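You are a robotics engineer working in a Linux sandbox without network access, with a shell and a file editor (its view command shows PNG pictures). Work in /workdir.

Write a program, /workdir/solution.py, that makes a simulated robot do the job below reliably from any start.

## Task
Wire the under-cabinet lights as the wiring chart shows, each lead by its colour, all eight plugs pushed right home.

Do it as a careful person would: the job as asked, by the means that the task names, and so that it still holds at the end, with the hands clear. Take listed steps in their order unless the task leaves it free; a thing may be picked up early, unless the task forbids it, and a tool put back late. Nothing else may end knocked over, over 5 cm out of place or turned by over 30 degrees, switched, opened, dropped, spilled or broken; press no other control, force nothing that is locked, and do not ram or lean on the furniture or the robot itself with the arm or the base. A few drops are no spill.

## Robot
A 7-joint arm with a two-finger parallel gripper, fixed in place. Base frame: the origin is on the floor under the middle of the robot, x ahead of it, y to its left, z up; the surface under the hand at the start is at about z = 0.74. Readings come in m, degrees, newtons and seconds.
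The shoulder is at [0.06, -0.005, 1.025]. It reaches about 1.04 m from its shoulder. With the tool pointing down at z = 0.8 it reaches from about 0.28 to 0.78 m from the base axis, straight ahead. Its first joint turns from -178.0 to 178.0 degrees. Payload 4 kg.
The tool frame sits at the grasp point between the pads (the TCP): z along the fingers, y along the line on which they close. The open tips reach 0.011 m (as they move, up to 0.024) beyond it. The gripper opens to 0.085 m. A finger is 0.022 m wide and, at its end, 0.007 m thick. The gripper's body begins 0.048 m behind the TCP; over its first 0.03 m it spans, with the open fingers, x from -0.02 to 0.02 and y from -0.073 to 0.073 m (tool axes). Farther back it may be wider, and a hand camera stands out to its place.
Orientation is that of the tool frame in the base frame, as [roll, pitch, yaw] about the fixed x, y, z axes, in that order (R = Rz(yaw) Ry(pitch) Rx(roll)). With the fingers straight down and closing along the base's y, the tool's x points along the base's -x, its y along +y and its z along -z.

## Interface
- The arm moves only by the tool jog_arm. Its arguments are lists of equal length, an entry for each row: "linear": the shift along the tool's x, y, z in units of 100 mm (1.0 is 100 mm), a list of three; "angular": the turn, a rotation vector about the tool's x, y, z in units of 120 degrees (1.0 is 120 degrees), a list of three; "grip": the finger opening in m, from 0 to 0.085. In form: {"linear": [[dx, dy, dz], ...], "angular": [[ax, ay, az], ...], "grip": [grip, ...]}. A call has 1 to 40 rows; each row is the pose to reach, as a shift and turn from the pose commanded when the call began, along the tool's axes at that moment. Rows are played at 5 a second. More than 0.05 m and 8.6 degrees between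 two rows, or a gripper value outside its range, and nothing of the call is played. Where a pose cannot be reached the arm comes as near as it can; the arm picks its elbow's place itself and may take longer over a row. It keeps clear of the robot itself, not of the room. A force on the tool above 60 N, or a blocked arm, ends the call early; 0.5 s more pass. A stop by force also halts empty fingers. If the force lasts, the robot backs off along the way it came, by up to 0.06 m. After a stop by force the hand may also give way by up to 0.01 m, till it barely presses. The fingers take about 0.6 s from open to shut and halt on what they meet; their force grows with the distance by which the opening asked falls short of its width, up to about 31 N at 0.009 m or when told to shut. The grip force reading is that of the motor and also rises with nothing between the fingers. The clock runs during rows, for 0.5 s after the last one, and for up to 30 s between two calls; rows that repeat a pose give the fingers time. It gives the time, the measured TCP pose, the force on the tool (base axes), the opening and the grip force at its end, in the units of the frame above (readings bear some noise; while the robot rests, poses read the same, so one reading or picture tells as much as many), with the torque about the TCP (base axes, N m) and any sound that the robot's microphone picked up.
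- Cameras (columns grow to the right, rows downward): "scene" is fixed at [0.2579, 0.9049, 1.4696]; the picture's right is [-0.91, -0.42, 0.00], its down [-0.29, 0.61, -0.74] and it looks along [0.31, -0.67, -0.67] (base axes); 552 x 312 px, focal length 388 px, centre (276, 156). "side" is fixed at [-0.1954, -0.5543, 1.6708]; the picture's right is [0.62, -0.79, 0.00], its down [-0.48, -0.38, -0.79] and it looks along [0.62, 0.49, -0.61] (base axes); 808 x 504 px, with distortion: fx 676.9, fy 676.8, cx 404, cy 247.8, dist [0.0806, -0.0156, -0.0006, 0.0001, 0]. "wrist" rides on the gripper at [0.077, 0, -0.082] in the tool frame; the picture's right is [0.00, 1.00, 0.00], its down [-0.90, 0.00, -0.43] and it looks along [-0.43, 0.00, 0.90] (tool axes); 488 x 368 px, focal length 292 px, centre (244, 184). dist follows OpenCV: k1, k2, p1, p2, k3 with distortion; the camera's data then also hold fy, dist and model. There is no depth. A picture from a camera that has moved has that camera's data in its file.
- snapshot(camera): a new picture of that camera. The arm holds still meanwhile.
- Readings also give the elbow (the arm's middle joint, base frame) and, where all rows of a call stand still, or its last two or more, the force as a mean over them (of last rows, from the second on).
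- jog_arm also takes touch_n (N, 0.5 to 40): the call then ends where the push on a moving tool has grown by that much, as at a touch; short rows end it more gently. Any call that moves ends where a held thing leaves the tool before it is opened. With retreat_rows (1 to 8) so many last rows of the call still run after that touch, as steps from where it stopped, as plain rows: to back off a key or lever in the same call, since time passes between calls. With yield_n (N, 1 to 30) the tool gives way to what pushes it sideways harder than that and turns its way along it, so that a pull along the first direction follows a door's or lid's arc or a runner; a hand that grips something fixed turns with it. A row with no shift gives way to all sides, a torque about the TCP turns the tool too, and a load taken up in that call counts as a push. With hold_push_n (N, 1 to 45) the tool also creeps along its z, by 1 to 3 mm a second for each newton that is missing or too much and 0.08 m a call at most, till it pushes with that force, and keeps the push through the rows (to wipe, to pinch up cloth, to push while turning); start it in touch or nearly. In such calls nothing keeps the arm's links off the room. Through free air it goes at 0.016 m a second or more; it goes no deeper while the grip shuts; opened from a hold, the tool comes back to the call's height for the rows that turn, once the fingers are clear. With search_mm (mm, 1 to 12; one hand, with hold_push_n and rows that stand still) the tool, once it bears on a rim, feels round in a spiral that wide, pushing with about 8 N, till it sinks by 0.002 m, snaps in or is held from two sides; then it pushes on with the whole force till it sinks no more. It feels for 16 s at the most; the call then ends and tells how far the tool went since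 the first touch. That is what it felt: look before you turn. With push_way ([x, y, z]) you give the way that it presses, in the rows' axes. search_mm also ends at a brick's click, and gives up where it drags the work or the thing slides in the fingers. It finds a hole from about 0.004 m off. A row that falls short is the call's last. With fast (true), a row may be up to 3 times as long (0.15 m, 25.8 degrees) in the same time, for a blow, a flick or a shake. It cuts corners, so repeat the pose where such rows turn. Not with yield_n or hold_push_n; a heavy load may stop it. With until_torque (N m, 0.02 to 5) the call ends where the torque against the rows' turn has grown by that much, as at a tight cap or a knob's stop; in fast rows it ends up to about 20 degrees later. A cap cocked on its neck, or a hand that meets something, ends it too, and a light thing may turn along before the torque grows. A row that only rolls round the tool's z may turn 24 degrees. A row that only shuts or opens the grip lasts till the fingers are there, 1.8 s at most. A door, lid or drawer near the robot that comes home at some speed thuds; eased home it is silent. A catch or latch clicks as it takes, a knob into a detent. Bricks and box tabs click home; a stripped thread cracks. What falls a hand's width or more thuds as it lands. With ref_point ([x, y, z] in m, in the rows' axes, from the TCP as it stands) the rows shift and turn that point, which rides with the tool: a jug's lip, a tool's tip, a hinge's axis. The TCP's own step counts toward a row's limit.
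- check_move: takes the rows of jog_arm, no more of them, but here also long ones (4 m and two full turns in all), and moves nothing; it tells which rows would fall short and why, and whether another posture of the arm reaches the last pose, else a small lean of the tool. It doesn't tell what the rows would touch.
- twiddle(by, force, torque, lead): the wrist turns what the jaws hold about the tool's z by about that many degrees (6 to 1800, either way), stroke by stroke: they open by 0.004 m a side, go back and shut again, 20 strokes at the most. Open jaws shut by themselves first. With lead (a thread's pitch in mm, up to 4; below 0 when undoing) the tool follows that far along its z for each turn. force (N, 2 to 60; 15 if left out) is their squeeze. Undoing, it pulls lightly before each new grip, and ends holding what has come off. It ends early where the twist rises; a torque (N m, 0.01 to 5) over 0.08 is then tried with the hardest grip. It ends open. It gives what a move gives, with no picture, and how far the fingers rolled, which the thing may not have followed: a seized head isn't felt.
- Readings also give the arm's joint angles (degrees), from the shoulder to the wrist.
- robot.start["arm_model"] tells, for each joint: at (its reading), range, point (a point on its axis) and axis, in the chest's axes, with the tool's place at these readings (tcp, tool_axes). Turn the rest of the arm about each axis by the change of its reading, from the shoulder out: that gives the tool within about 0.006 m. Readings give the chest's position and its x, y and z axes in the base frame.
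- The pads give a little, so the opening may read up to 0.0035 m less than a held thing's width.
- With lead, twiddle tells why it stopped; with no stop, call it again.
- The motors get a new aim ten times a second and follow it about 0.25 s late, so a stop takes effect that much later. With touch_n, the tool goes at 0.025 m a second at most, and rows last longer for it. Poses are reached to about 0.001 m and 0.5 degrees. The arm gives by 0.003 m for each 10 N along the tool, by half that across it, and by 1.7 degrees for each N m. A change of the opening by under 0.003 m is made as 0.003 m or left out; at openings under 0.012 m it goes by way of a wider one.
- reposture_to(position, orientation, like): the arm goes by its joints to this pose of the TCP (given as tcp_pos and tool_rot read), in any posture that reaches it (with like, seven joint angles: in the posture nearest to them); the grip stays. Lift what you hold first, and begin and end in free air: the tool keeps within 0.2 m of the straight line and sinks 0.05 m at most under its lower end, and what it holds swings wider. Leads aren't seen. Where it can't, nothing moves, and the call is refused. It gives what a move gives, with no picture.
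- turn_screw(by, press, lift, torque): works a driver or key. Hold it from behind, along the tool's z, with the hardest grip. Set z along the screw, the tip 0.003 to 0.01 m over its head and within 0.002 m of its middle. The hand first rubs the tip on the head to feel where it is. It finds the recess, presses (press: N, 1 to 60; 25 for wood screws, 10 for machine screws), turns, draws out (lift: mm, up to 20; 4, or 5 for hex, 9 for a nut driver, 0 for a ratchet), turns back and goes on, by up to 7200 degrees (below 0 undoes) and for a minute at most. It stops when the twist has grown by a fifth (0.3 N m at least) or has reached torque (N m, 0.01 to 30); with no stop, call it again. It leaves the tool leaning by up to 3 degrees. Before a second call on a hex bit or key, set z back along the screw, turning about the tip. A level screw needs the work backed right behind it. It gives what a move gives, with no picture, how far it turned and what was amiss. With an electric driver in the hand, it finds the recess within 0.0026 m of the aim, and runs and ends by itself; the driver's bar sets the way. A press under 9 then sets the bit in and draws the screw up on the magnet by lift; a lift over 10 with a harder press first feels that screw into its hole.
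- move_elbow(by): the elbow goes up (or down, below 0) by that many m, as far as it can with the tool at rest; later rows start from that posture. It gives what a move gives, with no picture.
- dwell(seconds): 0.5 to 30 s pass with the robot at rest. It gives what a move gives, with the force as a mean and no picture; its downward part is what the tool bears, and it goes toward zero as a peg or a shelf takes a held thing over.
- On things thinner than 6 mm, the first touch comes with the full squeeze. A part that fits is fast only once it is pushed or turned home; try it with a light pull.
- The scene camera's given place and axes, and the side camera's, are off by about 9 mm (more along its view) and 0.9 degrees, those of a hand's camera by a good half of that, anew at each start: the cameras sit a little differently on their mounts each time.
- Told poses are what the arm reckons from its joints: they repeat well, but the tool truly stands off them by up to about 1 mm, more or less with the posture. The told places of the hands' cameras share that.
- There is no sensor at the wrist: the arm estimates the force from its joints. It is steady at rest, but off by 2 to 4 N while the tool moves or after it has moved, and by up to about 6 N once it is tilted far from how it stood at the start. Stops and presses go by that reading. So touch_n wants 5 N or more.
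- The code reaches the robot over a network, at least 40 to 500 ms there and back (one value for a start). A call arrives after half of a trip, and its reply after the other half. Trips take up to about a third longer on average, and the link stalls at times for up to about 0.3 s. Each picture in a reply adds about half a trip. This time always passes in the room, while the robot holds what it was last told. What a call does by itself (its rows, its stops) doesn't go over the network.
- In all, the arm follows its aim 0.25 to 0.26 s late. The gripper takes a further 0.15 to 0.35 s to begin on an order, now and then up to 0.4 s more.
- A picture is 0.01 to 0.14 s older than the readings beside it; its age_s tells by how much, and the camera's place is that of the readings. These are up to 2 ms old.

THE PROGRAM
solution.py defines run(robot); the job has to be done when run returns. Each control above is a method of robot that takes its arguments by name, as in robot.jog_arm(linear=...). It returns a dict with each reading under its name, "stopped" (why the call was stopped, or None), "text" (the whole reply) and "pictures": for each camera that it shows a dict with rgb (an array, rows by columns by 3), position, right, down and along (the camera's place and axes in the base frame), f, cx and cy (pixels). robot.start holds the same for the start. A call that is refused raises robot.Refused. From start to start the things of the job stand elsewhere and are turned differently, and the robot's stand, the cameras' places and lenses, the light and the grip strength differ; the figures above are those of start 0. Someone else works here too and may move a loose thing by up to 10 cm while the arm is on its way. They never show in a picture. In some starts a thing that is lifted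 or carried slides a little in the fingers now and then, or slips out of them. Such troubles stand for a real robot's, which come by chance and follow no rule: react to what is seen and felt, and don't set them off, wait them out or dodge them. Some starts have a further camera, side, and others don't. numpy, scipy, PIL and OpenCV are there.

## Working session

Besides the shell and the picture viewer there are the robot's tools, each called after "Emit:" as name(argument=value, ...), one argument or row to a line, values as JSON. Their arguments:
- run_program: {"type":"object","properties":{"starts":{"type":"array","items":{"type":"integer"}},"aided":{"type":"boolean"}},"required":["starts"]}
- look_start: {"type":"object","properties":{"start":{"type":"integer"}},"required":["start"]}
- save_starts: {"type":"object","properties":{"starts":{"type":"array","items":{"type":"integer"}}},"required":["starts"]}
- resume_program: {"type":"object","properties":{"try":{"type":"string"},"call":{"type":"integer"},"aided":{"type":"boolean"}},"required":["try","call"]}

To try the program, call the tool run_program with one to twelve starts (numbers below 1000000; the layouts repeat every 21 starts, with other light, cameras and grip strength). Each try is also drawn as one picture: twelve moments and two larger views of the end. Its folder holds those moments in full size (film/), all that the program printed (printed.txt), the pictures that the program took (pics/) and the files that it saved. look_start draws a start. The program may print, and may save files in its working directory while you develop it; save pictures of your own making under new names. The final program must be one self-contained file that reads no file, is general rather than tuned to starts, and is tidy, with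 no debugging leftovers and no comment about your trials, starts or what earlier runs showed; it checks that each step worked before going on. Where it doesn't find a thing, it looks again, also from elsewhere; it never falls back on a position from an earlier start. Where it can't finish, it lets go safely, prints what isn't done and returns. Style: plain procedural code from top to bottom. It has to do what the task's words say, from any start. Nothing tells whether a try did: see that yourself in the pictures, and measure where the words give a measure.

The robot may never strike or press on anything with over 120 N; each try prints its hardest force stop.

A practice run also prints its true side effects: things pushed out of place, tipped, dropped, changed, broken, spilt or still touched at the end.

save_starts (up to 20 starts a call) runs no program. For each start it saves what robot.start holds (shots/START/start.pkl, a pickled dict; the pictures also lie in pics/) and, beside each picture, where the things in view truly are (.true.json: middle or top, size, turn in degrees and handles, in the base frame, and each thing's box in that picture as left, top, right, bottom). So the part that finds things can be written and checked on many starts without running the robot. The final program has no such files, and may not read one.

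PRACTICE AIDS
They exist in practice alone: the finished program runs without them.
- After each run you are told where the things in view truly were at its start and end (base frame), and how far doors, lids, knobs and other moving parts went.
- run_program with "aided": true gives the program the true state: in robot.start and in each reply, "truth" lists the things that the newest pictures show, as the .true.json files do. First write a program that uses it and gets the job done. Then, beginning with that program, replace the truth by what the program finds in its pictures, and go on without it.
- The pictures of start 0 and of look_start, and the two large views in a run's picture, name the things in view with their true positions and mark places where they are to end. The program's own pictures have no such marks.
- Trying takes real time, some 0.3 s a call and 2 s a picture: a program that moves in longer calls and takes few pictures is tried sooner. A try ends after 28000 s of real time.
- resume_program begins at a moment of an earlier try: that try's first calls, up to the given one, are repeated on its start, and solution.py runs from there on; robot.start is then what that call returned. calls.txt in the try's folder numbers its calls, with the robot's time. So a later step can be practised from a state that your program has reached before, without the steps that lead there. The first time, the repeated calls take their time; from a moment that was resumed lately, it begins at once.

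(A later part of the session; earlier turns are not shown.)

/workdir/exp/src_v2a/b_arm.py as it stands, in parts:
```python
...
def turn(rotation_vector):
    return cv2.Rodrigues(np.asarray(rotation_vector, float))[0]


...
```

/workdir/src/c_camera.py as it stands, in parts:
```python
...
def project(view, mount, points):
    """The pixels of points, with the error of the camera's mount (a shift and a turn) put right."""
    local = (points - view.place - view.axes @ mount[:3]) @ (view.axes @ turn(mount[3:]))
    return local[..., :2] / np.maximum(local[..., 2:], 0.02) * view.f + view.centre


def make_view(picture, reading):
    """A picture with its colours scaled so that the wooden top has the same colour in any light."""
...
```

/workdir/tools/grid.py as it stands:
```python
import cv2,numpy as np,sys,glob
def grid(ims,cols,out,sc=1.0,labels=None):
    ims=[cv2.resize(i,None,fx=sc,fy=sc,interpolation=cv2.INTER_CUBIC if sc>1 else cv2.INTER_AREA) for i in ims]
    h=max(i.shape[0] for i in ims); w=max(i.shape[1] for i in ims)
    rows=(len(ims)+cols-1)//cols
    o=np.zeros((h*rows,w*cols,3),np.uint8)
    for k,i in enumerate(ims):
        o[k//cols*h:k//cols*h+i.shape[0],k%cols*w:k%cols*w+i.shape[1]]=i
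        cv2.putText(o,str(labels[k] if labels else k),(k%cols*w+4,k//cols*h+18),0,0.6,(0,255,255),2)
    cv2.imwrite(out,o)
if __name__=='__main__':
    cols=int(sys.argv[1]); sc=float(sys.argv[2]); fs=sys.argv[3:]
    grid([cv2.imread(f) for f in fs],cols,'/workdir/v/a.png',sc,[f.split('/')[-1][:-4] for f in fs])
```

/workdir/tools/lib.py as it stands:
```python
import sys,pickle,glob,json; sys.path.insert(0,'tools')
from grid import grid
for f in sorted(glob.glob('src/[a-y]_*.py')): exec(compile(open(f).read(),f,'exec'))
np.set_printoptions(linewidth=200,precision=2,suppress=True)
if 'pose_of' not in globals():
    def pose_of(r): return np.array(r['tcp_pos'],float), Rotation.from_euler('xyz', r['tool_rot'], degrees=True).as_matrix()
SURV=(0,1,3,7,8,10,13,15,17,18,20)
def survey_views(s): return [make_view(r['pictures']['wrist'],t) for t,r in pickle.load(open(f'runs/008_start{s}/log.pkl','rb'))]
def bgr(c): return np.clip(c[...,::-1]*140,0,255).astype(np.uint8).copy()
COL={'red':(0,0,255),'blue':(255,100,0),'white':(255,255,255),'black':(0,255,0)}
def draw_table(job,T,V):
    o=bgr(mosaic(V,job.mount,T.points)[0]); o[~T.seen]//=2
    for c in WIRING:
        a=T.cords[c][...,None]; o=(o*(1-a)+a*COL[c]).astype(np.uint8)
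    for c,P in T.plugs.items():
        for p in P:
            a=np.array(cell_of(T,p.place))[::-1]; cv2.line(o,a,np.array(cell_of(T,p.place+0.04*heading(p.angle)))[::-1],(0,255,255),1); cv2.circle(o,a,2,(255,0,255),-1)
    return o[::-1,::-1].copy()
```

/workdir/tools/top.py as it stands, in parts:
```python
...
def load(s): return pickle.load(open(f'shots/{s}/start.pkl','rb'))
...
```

```bash
cd /workdir; grep -v "^  #.* pic\|scene pic" runs/034_start7/log.txt | sed -n '/> draw_cord/,/< push_chart_back/p' | sed -e 's/stops so far: .//' | cut -c1-215 | awk 'NR<=34 || NR>52' | head -100
```

```text
> draw_cord {place=(0.6885,0.4741,0.7475) angle=1.676 tilt=0.000 seat=None colour=white crossings=()} {foot=(0.7374,0.3731,0.74) half=0.211}
> pinch (0.7773,0.1421,0.7647) (0.0075,-0.9987,0.0513,-0.9999,-0.007,0.0102,-0.0098,-0.0514,-0.9986)
  #13 t376/314 (0.5839,-0.0395,0.9935) F(1.1,-1.5,-0.2) o85.1 J(-6,17,0,102,-4,36,9) 
  #14 t380/315 (0.597,0.141,0.8442) F(0.6,0.4,-0.4) o28.3 J(28,43,23,84,-19,53,-89) 
  #15 t382/316 (0.7732,0.1402,0.8438) F(0.5,-0.6,-0.1) o28.3 J(15,71,22,22,-21,86,-96) 
  #16 t383/317 (0.7758,0.1421,0.7795) F(-0.1,-1.1,0.2) o28.3 J(15,74,22,27,-22,78,-96) 
  #17 t385/317 (0.7776,0.1422,0.7643) F(-1.5,-0.7,4.7) o28.9 J(15,75,22,26,-22,77,-95) 
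  #18 t386/318 (0.7775,0.1422,0.7643) F(-0.8,0,6) o28.3 J(15,75,22,26,-22,77,-95) 
  #19 t387/319 (0.7775,0.1426,0.7641) F(-2.6,0.3,4.5) o2.5 J(15,76,22,26,-21,77,-95) 
< pinch True
  #20 t389/322 (0.768,0.135,0.7674) F(0.1,1.8,0.4) o2.5 J(21,74,26,30,-16,76,-99) 
  #21 t391/325 (0.7599,0.1256,0.7717) F(1.1,-1.3,-0.7) o2.5 J(24,76,31,28,-12,80,-103) 
  #22 t392/328 (0.7492,0.1143,0.7783) F(2.6,-0.9,1.3) o2.5 J(28,76,35,30,-7,80,-106) 
  #23 t394/330 (0.7415,0.1056,0.784) F(1.4,-0.3,-0.3) o2.5 J(32,81,40,26,-2,86,-108) 
  #24 t395/332 (0.7308,0.0967,0.7937) F(2.7,-1.4,0.7) o2.5 J(35,83,44,27,3,88,-110) 
  #25 t396/335 (0.7214,0.0908,0.8021) F(1.7,-1.5,1.5) o2.1 J(39,85,47,30,7,88,-111) 
  #26 t399/339 (0.7249,0.0712,0.7835) F(-0.3,-1.7,-0.1) o2.5 J(15,65,22,47,-17,71,-87) 
  #27 t401/343 (0.6495,0.1014,0.772) F(0.9,-0.7,0.3) o2.5 J(20,56,21,72,-21,55,-86) 
  #28 t403/345 (0.6493,0.1013,0.7717) F(1.1,-0.4,1.3) o28.3 J(20,56,21,72,-21,56,-85) 
  #29 t404/347 (0.6485,0.1015,0.8499) F(1,-0.3,-1.1) o28.3 J(20,50,23,69,-19,65,-87) 
< draw_cord None
> push_chart_back {foot=(0.7374,0.3731,0.74) half=0.211}
  #31 t405/348 (0.5985,0.1017,0.85) F(0.5,-0.9,0.7) o28.3 J(23,44,23,82,-19,58,-86) 
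  #32 t407/348 (0.5488,0.1017,1.079) F(0.8,-1.2,-0.8) o28.3 J(27,27,26,67,-12,88,-92) 
  #33 t408/349 (0.549,0.1015,1.078) F(0,-0.9,-0.5) o85.1 J(26,27,26,67,-12,88,-92) 
  #34 t411/351 (0.5722,0.3739,1.133) F(0.1,-1.3,-0.1) o85.1 J(44,32,0,53,18,78,-45) 
< chart True {foot=(0.6342,0.3231,0.74) half=0.205} yaw 17.8
  #36 t414/353 (0.5558,0.4776,0.8455) F(-0.1,-2.3,-0.2) o0.0 J(47,45,5,87,-11,18,-108) 
  #37 t423/366 (0.7439,0.5413,0.8464) F(-0.8,-2.2,0.7) o0.0 J(41,71,14,29,-16,48,-123) 
  #38 t424/366 (0.7135,0.5414,0.8465) F(-0.1,-1.7,0.1) o0.0 J(44,66,13,41,-16,42,-123) 
  #39 t425/367 (0.6539,0.5332,0.8419) F(1,-1.6,0.2) o0.0 J(48,58,12,60,-13,31,-124) 
  #40 t427/368 (0.5947,0.5261,1.075) F(1.4,-0.7,-1.1) o0.0 J(53,41,18,51,-10,58,-130) 
  #41 t428/369 (0.5844,0.5258,1.075) F(0.4,-0.9,-0.5) o84.7 J(54,40,18,54,-10,56,-130) 
  #42 t433/371 (0.4691,0.324,1.133) F(1.4,-0.8,-0.8) o84.7 J(50,16,1,77,19,71,-53) 
  #61 t474/395 (0.7443,0.5417,0.8462) F(-0.3,-0.6,2.3) o0.0 J(40,71,10,28,-12,49,-124) 
  #62 t476/396 (0.7146,0.5411,0.8437) F(0.7,-1.6,0.2) o0.0 J(43,66,10,41,-12,42,-124) 
  #63 t476/397 (0.6551,0.533,0.8408) F(0.7,-1.2,0) o0.0 J(47,58,11,60,-12,31,-125) 
  #64 t478/398 (0.5958,0.5265,1.075) F(-0.2,-1.7,0.1) o0.0 J(52,41,15,51,-8,58,-131) 
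  #65 t480/399 (0.5961,0.5266,1.075) F(0.4,-1.3,1.2) o85.1 J(52,41,15,51,-8,57,-131) 
  #66 t485/401 (0.5514,0.3835,1.133) F(0.4,-1.3,-0.5) o85.1 J(47,30,1,55,18,77,-47) 
< chart True {foot=(0.7161,0.3841,0.74) half=0.214} yaw 0.5
  #68 t489/404 (0.6886,0.5507,0.8458) F(-0.1,-1.5,0.2) o0.0 J(44,65,10,43,-12,44,-125) 
  #69 t493/406 (0.7444,0.5418,0.8453) F(-1.3,-0.6,2) o0.0 J(40,71,11,29,-13,49,-124) 
  #70 t494/408 (0.7143,0.5415,0.8446) F(0.7,-1.5,-0.7) o0.0 J(43,66,11,41,-12,42,-124) 
  #71 t495/408 (0.6544,0.5324,0.8414) F(0.8,-1,0) o0.0 J(47,58,11,60,-13,31,-125) 
  #72 t498/410 (0.5945,0.5259,1.075) F(0.7,-1.1,-0.5) o0.0 J(52,40,15,51,-8,57,-131) 
  #73 t499/411 (0.5947,0.5261,1.075) F(0.7,-1.4,-0.3) o85.1 J(52,40,15,51,-8,57,-131) 
  #74 t504/413 (0.5508,0.3846,1.134) F(1.5,-1.9,-0.3) o85.1 J(47,30,1,55,18,78,-48) 
< chart True {foot=(0.7172,0.3841,0.74) half=0.216} yaw 0.4
< push_chart_back None
> draw_cord {place=(0.6025,0.3881,0.7475) angle=1.676 tilt=0.000 seat=None colour=white crossings=()} {foot=(0.7374,0.3731,0.74) half=0.211}
> pinch (0.7265,0.1521,0.7647) (0.0052,-1,0,-1,-0.0052,0,0,0,-1)
  #89 t530/429 (0.5599,0.6133,0.9878) F(0.7,-0.8,-0.3) o85.1 J(60,60,1,27,22,73,-63) 
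  #90 t533/431 (0.5764,0.1526,0.8442) F(0.4,0.5,0.9) o27.9 J(20,42,7,84,-6,54,-102) 
  #91 t535/432 (0.727,0.1525,0.8443) F(0.1,0.2,1.3) o27.9 J(15,63,8,38,-7,79,-100) 
  #92 t536/432 (0.7262,0.1521,0.7802) F(-0.3,-1,1.6) o27.9 J(15,66,8,43,-8,71,-100) 
  #93 t538/433 (0.727,0.1522,0.7633) F(0,-1.1,2.1) o27.9 J(15,68,8,43,-8,70,-99) 
  #94 t539/433 (0.727,0.1523,0.7633) F(-1.4,-1.4,4.3) o27.9 J(15,68,8,43,-8,70,-99) 
  #95 t541/436 (0.7265,0.1522,0.7637) F(-1,-0.9,6.4) o2.1 J(15,68,8,43,-8,70,-99) 
< pinch True
  #96 t543/441 (0.7437,0.136,0.7667) F(-0.3,-0.8,-1.4) o2.1 J(18,74,13,30,-3,80,-103) 
  #97 t545/443 (0.7402,0.1243,0.7744) F(1.5,-1.6,0.4) o2.1 J(22,74,17,29,1,82,-106) 
  #98 t546/446 (0.7359,0.1171,0.7766) F(1.7,-0.6,-0.1) o2.1 J(27,77,23,28,7,84,-110) 
  #99 t547/449 (0.7302,0.1048,0.7848) F(1.3,0.1,-0.2) o2.1 J(30,78,27,30,11,85,-112) 
  #100 t548/451 (0.7257,0.0965,0.792) F(1,-0.8,-1) o2.1 J(34,82,31,29,16,88,-113) 
  #101 t550/453 (0.7213,0.0904,0.8016) F(1,-0.9,-1.8) o2.1 J(37,84,35,30,20,89,-115) 
  #102 t552/457 (0.7248,0.0724,0.7837) F(0.5,-0.5,0) o2.1 J(9,64,8,48,-8,68,-92) 
  #103 t555/461 (0.6483,0.1009,0.7718) F(0.4,-0.2,0.2) o2.1 J(13,55,6,72,-6,54,-95) 
  #104 t556/462 (0.6484,0.1008,0.7718) F(0.4,0,0.3) o27.9 J(13,55,6,72,-6,54,-95) 
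  #105 t558/463 (0.6483,0.1015,0.8486) F(1.2,-1.3,0.2) o27.9 J(13,49,7,68,-6,63,-96) 
< draw_cord None
> push_chart_back {foot=(0.7374,0.3731,0.74) half=0.211}
  #107 t559/464 (0.5982,0.1016,0.8486) F(0,-0.1,0.4) o27.9 J(15,43,7,81,-6,56,-96) 
  #108 t561/465 (0.5483,0.1018,1.08) F(1.5,-0.1,-1) o27.9 J(17,26,9,67,-4,88,-98) 
  #109 t562/465 (0.5483,0.1017,1.079) F(0.6,-0.3,0.2) o85.1 J(17,26,9,67,-4,88,-98) 
  #110 t565/467 (0.5519,0.3832,1.133) F(1,-1.1,0.8) o85.1 J(46,30,-1,55,19,77,-48) 
< chart True {foot=(0.6483,0.3311,0.74) half=0.205} yaw 22.1
  #112 t568/469 (0.5573,0.4791,0.8447) F(0.2,-0.8,0.3) o0.0 J(46,45,4,86,-8,19,-105) 
  #113 t576/476 (0.7441,0.5415,0.845) F(-1.3,-1.6,1.4) o0.0 J(41,71,13,29,-15,49,-123) 
  #114 t577/476 (0.7138,0.5408,0.8447) F(0.9,-0.9,0.8) o0.0 J(44,66,12,42,-15,42,-123) 
  #115 t578/477 (0.6535,0.5339,0.8418) F(0.9,-1.9,0.4) o0.0 J(48,58,13,60,-15,31,-124) 
  #116 t580/478 (0.5943,0.526,1.075) F(-0.1,-1.1,-1) o0.0 J(53,41,17,51,-10,57,-130) 
  #117 t582/479 (0.5944,0.5255,1.075) F(0.1,-1,-0.2) o84.7 J(53,41,17,52,-10,57,-130) 
  #118 t587/481 (0.4831,0.331,1.133) F(0.8,-0.6,0.3) o84.7 J(50,18,2,75,19,72,-52) 
< chart True {foot=(0.7308,0.3901,0.74) half=0.213} yaw 5.6
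  #120 t588/482 (0.4831,0.331,1.133) F(0.8,-0.6,0.2) o84.7 J(50,18,2,75,19,72,-52) 
  #121 t591/484 (0.5839,0.64,0.7961) F(1.6,-1.6,3.1) o0.0 J(54,62,2,69,52,7,-11) , the hardest at 60 N | stopped in row 14: the force on the tool passed its limit at 60 N (the readings are from after the stop); the 
  #122 t593/485 (0.7412,0.6495,0.788) F(0.9,-1.6,1.6) o0.0 J(37,84,-39,26,55,30,33) , the hardest at 60 N
  #123 t596/487 (0.7729,0.5954,0.787) F(-1,-1.2,2.1) o0.0 J(33,83,-39,27,53,33,32) , the hardest at 60 N
  #124 t598/487 (0.7725,0.625,0.787) F(0.9,-2.3,0.4) o0.0 J(40,90,-43,8,49,41,43) , the hardest at 60 N
  #125 t600/488 (0.7098,0.616,0.778) F(-1.2,-1.1,0) o0.0 J(37,75,-24,44,53,24,14) , the hardest at 60 N
  #126 t602/490 (0.6473,0.605,1.073) F(-0.2,-1.4,-0.4) o0.0 J(37,52,-34,42,44,50,25) , the hardest at 60 N
  #127 t604/491 (0.6474,0.605,1.073) F(-0.1,-1.4,-0.4) o85.1 J(37,52,-34,42,44,50,25) , the hardest at 60 N
  #128 t608/494 (0.566,0.3895,1.133) F(-0.1,-1.7,-1.4) o85.1 J(45,33,-2,51,19,79,-47) , the hardest at 60 N
< chart True {foot=(0.7563,0.3521,0.74) half=0.214} yaw 2.9
< push_chart_back None
```

```bash
cd /workdir; cat > tools/t11.py <<'E'
import sys; sys.path.insert(0,'tools')
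from lib import *
job=SimpleNamespace(**pickle.load(open('runs/032_start3/job.pkl','rb'))); L=pickle.load(open('runs/032_start3/log.pkl','rb'))
foot=np.array([0.7153,0.0891,0.74]); A=turn(np.radians(18.2)*Z); ims=[]
for i in (7,11):
    v=make_view(L[i][1]['pictures']['wrist'],L[i][0]); o=bgr(v.rgb)
    for top,col in ((0.096,(0,0,255)),(0.125,(0,255,0)),(0.153,(255,0,0))):
        q=foot+np.array([(0,.21,0),(0,-.21,0),(top,-.21,.265),(top,.21,.265)])@A.T
        cv2.polylines(o,[project(v,job.mount,q).round().astype(np.int32)],True,col,1)
    ims.append(cv2.resize(o,None,fx=1.5,fy=1.5))
cv2.imwrite('v/a.png',np.hstack(ims))
E
python tools/t11.py
```

```text
(no output)
```

View /workdir/v/a.png

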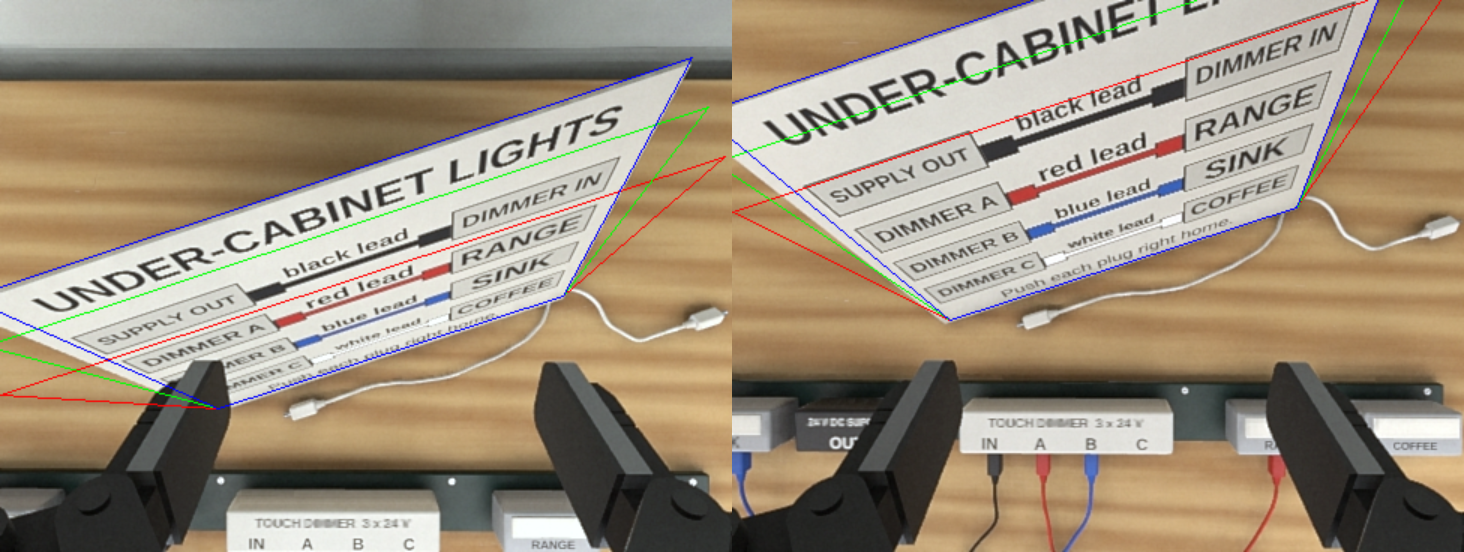

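```bash
cd /workdir && ls && wc -l src/*.py
```

```text
build.sh
exp
pics
runs
shots
solution.py
src
start0
tools
v
   43 src/a_head.py
  159 src/b_arm.py
  213 src/c_camera.py
  216 src/d_leads.py
  144 src/e_plan.py
  136 src/f_hands.py
   87 src/g_chart.py
   38 src/h_run.py
   69 src/z_dev.py
 1105 total
```

```bash
cd /workdir && cat src/a_head.py src/b_arm.py
```

```text
"""Plugs the four leads of the under-cabinet lights into the rail, as the wiring chart shows."""
from functools import cache
from itertools import permutations, product
from types import SimpleNamespace

import cv2
import numpy as np
from scipy import ndimage, sparse
from scipy.optimize import least_squares
from scipy.sparse.csgraph import dijkstra
from scipy.spatial.transform import Rotation

X, Y, Z = np.eye(3)

# The wiring chart, and the sockets as they follow each other along the rail, measured from its middle (m).
WIRING = {"black": ("OUT", "IN"), "red": ("A", "RANGE"), "blue": ("B", "SINK"), "white": ("C", "COFFEE")}
SOCKETS = {"SINK": 0.355, "OUT": 0.225, "IN": 0.078, "A": 0.026, "B": -0.026, "C": -0.078,
           "RANGE": -0.225, "COFFEE": -0.355}

# Sizes of the parts (m). Depths count from the sockets' face, heights from the floor.
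TABLE, BOARD_TOP, SOCKET_Z, BOX_TOP = 0.740, 0.756, 0.7755, 0.806
BOARD_FRONT, BOX_BACK, SCREW_DEPTH, BOARD_BACK = -0.007, 0.045, 0.0545, 0.062
BOARD_HALF, BOXES_HALF, SCREWS = 0.42, 0.405, (0.40, 0.13, -0.13, -0.40)
CHART_DEPTH, CHART_HEIGHT = 0.193, 0.265
PLUG_RADIUS, PLUG_HALF = 0.0075, 0.015
LEAD_LENGTH = {"black": 0.385, "red": 0.505, "blue": 0.585, "white": 0.523}

# Colours, on a scale on which the wooden top's green is 1.
WOOD = np.array([1.23, 1.0, 0.70])
CORD_SHADES = {"black": (0.33, 0.30, 0.27), "red": (1.1, 0.42, 0.36), "blue": (0.45, 0.58, 0.98), "white": (1.4, 1.37, 1.3)}

# The arm and the hand (m).
SHOULDER = np.array([0.06, 0.0, 1.025])
UPPER_ARM, FOREARM, WRIST_TO_TCP, WRIST_NEAR, WRIST_FAR = 0.4208, 0.3143, 0.3095, 0.262, 0.718
CAMERA, CAMERA_PITCH = np.array([0.077, 0.0, -0.082]), np.radians(25)
TIP, PAD_HALF, BITE, OPEN, KNUCKLE = 0.0237, 0.011, 0.008, 0.085, 0.11
DOWN = np.diag([1.0, -1.0, -1.0])

# Heights at which a plug lies and is carried over the rail, and from which the hand comes down on it (m).
LYING, CARRIED, HOVER = TABLE + PLUG_RADIUS, 0.86, 0.08
HIGH = 0.93
MAP_STEP = 0.002


# ---------------------------------------------------------------- the arm

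def pose_of(reading):
    return np.array(reading["tcp_pos"], float), Rotation.from_euler("xyz", reading["tool_rot"], degrees=True).as_matrix()


def turn(rotation_vector):
    return cv2.Rodrigues(np.asarray(rotation_vector, float))[0]


def heading(angle):
    return np.array([np.cos(angle), np.sin(angle), 0.0])


def frame_of(angle, tilt, roll):
    """A plug's axes: x along its pin, which points along the angle and dips by the tilt."""
    return turn(angle * Z) @ turn(tilt * Y) @ turn(roll * X)


def angle_of(vector):
    return np.arctan2(vector[1], vector[0])


def wrapped(angle):
    return (angle + np.pi) % (2 * np.pi) - np.pi


def wrist_of(place, axes):
    """Where the wrist stands, seen from the shoulder."""
    return place - WRIST_TO_TCP * axes[:, 2] - SHOULDER


def tilt_and_yaw(axes, near):
    """Splits tool axes into a tilt from the vertical and a yaw, counted in the turn nearest to the given one."""
    hinge = np.array([axes[1, 2], -axes[0, 2], 0.0])
    size = np.linalg.norm(hinge)
    tilt = hinge / max(size, 1e-9) * np.arctan2(size, -axes[2, 2])
    return tilt, near + wrapped(angle_of(turn(-tilt) @ axes[:, 0]) - near)


def posture(place, axes):
    """The joint angles (degrees) that give a pose with the elbow straight up; None if the wrist can't get there."""
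    wrist = wrist_of(place, axes)
    span, bearing = np.linalg.norm(wrist), angle_of(wrist)
    if not WRIST_NEAR < span < WRIST_FAR:
        return None
    elbow = np.arccos((span ** 2 - UPPER_ARM ** 2 - FOREARM ** 2) / (2 * UPPER_ARM * FOREARM))
    shoulder = np.arccos(wrist[2] / span) - np.arcsin(FOREARM * np.sin(elbow) / span)
    hand = (turn(bearing * Z) @ turn((shoulder + elbow) * Y)).T @ axes
    twist, bend = np.arctan2(hand[1, 2], hand[0, 2]), np.arccos(hand[2, 2])
    return np.degrees([bearing, shoulder, 0.0, elbow, -twist, bend, np.arctan2(hand[2, 1], hand[2, 0])])


def reachable(place, axes):
    """Whether the arm gets to a pose with its last two joints clear of their stops."""
    joints = posture(place, axes)
    return joints is not None and joints[5] < 108 and abs(joints[6]) < 162


def way_to(job, place, axes, step):
    """Poses along the straight line to a pose, turning the way round that the last joint allows."""
    wound = angle_of(wrist_of(job.place, job.axes)) + np.radians(job.reading["joint angles"][6])
    start = np.r_[(job.place, *tilt_and_yaw(job.axes, wound))]
    end = np.r_[place, start[3:]] if axes is None else np.r_[(place, *tilt_and_yaw(axes, angle_of(wrist_of(place, axes))))]
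    change = end - start
    count = int(np.ceil(max(1, np.linalg.norm(change[:3]) / step, np.linalg.norm(change[3:]) / np.radians(7.5))))
    states = np.linspace(start, end, count + 1)[1:]
    return [(state[:3], turn(state[3:6]) @ turn(state[6] * Z) @ DOWN) for state in states]


def note(job, reading):
    job.reading = reading
    job.place, job.axes = pose_of(reading)


def move(job, place, axes=None, grip=None, step=0.04, **stops):
    """Takes the tool straight to a pose; False if it was stopped or fell short."""
    job.grip = job.grip if grip is None else grip
    poses = way_to(job, place, axes, step)
    for first in range(0, len(poses), 40):
        rows = poses[first:first + 40]
        linear = [(job.axes.T @ (p - job.place) / 0.1).tolist() for p, _ in rows]
        angular = [(Rotation.from_matrix(job.axes.T @ a).as_rotvec(degrees=True) / 120).tolist() for _, a in rows]
        note(job, job.robot.jog_arm(linear=linear, angular=angular, grip=[float(job.grip)] * len(rows), **stops))
        if job.reading["stopped"] or "out of reach" in job.reading["text"]:
            return False
    return True


def set_grip(job, opening):
    job.grip = opening
    note(job, job.robot.jog_arm(linear=[[0.0] * 3] * 2, angular=[[0.0] * 3] * 2, grip=[float(opening)] * 2))


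def swing(job, place, axes):
    """Goes by the joints to a pose high over the table, so that the elbow, which wanders in straight moves, is up again."""
    try:
        note(job, job.robot.reposture_to(position=place.tolist(), like=posture(place, axes).tolist(),
                                         orientation=Rotation.from_matrix(axes).as_euler("xyz", degrees=True).tolist()))
    except job.robot.Refused:
        move(job, place, axes)


def rise(job, height):
    """Lifts the fingertips straight up to a height, if they are below it."""
    missing = height - (job.place + TIP * job.axes[:, 2])[2]
    if missing > 0.002:
        move(job, job.place + missing * Z, step=0.03)


def finger_outline(opening, side):
    """Points on the edges of one finger and its links, in the tool frame."""
    ups = np.arange(0, 0.09, 0.008)
    halves = np.interp(ups, (0.02, 0.047), (PAD_HALF, 0.02))
    outsides = np.interp(ups, (0.012, 0.03, 0.047, 0.088), (opening / 2 + 0.0075, opening / 2 + 0.014, opening / 2 + 0.032, 0.07))
    tip = np.interp(opening, (0.03, OPEN), (TIP, 0.012))
    return np.array([(x, side * y, tip - up) for up, half, outside in zip(ups, halves, outsides)
                     for x in (-half, half) for y in (opening / 2, outside)])


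def block(low, high):
    return np.array(list(product(*zip(low, high))))


@cache
def hand_outline(opening):
    """Points on the fingers, the camera and the wrist, in the tool frame."""
    wrist = [0.05 * heading(angle) - back * Z for angle in np.radians(np.arange(0, 360, 45)) for back in (0.1, 0.17, 0.24)]
    camera = block(CAMERA - (0.015, 0.045, 0.025), CAMERA + (0.018, 0.045, 0.008))
    return np.vstack([finger_outline(opening, -1), finger_outline(opening, 1), camera, wrist])


def ground(job, points):
    """The height of the rail or the chart under points, with a margin all round; 0 over the bare table."""
    depth, across = points[..., 0] - job.face, abs(points[..., 1] - job.middle)
    height = (BOARD_TOP + 0.002) * ((depth > BOARD_FRONT - 0.002) & (depth < BOARD_BACK + 0.002) & (across < BOARD_HALF + 0.002))
    height = np.where((depth > -0.002) & (depth < BOX_BACK + 0.002) & (across < BOXES_HALF + 0.002), BOX_TOP, height)
    if job.chart:
        local = (points - job.chart.foot) @ job.chart.axes
        slope = CHART_HEIGHT * (1 - (abs(local[..., 0] - CHART_DEPTH / 2) - 0.003) / (CHART_DEPTH / 2))
        height = np.where((slope > 0) & (abs(local[..., 1]) < job.chart.half + 0.008), TABLE + slope, height)
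    return height


def has_room(job, place, axes, opening):
    points = place + hand_outline(opening) @ axes.T
    return bool(np.all(points[:, 2] > ground(job, points)))


def travel(job, place, axes, grip):
    """Takes the empty hand to a pose, over the rail and round the chart."""
    rise(job, BOX_TOP + 0.02)
    if job.chart and not all(has_room(job, *pose, grip) for pose in way_to(job, place, axes, 0.02)):
        before = np.array([job.chart.foot[0] - 0.14, np.inf, np.inf])
        move(job, np.minimum(job.place, before))
        move(job, np.minimum(place, before), axes, grip)
    return move(job, place, axes, grip)
```

```bash
cd /workdir && cat src/g_chart.py src/h_run.py
```

```text
# ---------------------------------------------------------------- a cord caught under the chart

def leaning_pose(point, axes, least=0):
    """The pose with the fingertips at a point and the wrist leaning towards the shoulder as far as the reach asks for."""
    hinge = np.cross(SHOULDER - point, axes[:, 2])
    for lean in np.radians(np.arange(least, 60)):
        leaning = turn(lean * hinge / np.linalg.norm(hinge)) @ axes
        if reachable(point - TIP * leaning[:, 2], leaning):
            break
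    return point - TIP * leaning[:, 2], leaning


def chart_pose(chart, point, side, tilt=0.0, least=0):
    """A pose at a point given in the chart's axes, with the camera to one side and the wrist tilted to the other."""
    axes = chart.axes @ turn(side * tilt * X) @ turn(side * np.pi / 2 * Z) @ DOWN
    return leaning_pose(chart.foot + chart.axes @ point, axes, least)


def holds_cord(job):
    return job.reading["opening"] > 0.0015


def pinch(job, place, axes):
    """Comes down on a cord till the fingertips touch the table, and shuts them on it."""
    travel(job, place - 0.08 * axes[:, 2], axes, 0.028)
    for press in (0.001, 0.003):
        move(job, place - 0.015 * axes[:, 2], axes, 0.028, step=0.02)
        move(job, place - 0.003 * Z, axes, step=0.003, touch_n=6)
        move(job, job.place - press * Z)
        set_grip(job, 0.0)
        if holds_cord(job):
            return True
        set_grip(job, 0.028)
    return False


def draw_cord(job, plug, home):
    """Pinches a caught cord beside the chart and tilts the hand, so that the knuckle holds the chart and the tips draw the cord out."""
    cord = (plug.cord - job.chart.foot) @ job.chart.axes
    side, edge = np.sign(cord[caught_points(job, plug), 1].mean()), home.half
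    back = cord[np.argmin(abs(side * cord[:, 1] - edge - 0.02)), 0]
    if pinch(job, *chart_pose(job.chart, (back, side * (edge + 0.02), 0.001), side)):
        for share in np.linspace(0, 1, 7)[1:]:
            tilt = share * np.radians(60)
            point = (back - share * (back + 0.015), side * (edge + 0.015 + 0.8 * KNUCKLE * np.sin(tilt)),
                     0.005 + 0.8 * KNUCKLE * (1 - np.cos(tilt)))
            if not (move(job, *chart_pose(home, point, side, tilt), step=0.004) and holds_cord(job)
                    and np.linalg.norm(job.reading["force"]) < 15):
                break
        for point in ((-0.015, side * (edge + 0.09), 0.02), (-0.09, side * (edge + 0.06), 0.008)):
            move(job, *chart_pose(home, point, side), step=0.01)
    set_grip(job, 0.028)
    rise(job, BOX_TOP + 0.02)


def look_at_chart(job):
    """Takes the hand back from the chart and over its top, and notes where it stands; False if it isn't seen whole."""
    for height in (job.place[2] - TIP, TABLE + CHART_HEIGHT + 0.05):
        move(job, *leaning_pose(np.array([job.place[0] - 0.05, job.place[1], height]), job.axes))
    views = []
    for shift in (0.13, 0.2, 0.05):
        views += look_at(job, [job.chart.foot - shift * X], 0.5)
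        if map_chart(job, views):
            return True
    return False


def push_chart_back(job, home):
    """Pushes the chart back to where it stood, by the end of its face or the edge that is farthest out of place."""
    faces = [(np.array([0.018, side * (home.half - 0.035), 0.085]), X, -side) for side in (1, -1)]
    edges = [(np.array([0.05, side * (home.half + 0.022), 0.03]), -side * Y, side) for side in (1, -1)]
    for _ in range(5):
        if not look_at_chart(job):
            return
        middles = [chart.foot + CHART_DEPTH / 2 * chart.axes[:, 0] for chart in (job.chart, home)]
        gap = (middles[1] - middles[0]) @ home.axes
        if gap[0] > 0.015:
            point, way, side = max(faces, key=lambda face: ((home.axes - job.chart.axes) @ face[0])[0])
        elif abs(gap[1]) > 0.022:
            point, way, side = max(edges, key=lambda edge: edge[1] @ gap)
        else:
            return
        travel(job, *chart_pose(job.chart, point - 0.035 * way, side, least=30), 0.0)
        move(job, *chart_pose(home, point, side, least=30), step=0.005, touch_n=15)
        move(job, job.place - 0.03 * home.axes @ way)
    look_at_chart(job)


def wire_leads(job):
    """Works plug by plug, looking anew before each, till all are seen to be home; False if it gives up."""
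    while len(job.failures) < 12:
        if len(job.home) < len(SOCKETS):
            table = survey(job)
            step = plan_next(job, table)
            caught = [plugs[0] for plugs in table.plugs.values() if plugs and caught_points(job, plugs[0]).any()]
            if caught and not step:
                job.caught.add(caught[0].colour)
                job.chart_home = job.chart_home or job.chart
                draw_cord(job, caught[0], job.chart_home)
                push_chart_back(job, job.chart_home)
        else:
            step = check_sockets(job)
            if not step and len(job.home) == len(SOCKETS):
                return True
        done = step is not None and wire_plug(job, step)
        if not done or step.plug.seat:
            job.failures.append((step.plug.colour, step.plug.place) if step else (None, None))
    return False


def run(robot):
    place, axes = pose_of(robot.start)
    job = SimpleNamespace(robot=robot, reading=robot.start, place=place, axes=axes, grip=OPEN, chart=None, chart_home=None, caught=set(), home=[],
                          failures=[], spot=None)
    if not learn_rail(job):
        print("Not done: the rail's sockets weren't found, so nothing was plugged in.")
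        return
    finished = wire_leads(job)
    rise(job, HIGH)
    missing = ", ".join(name for name in SOCKETS if name not in job.home)
    if finished:
        print("All eight plugs are home.")
    else:
        print(f"Not done: no plug is home in {missing}." if missing else "Not done: a plug doesn't look to be right home.")
```

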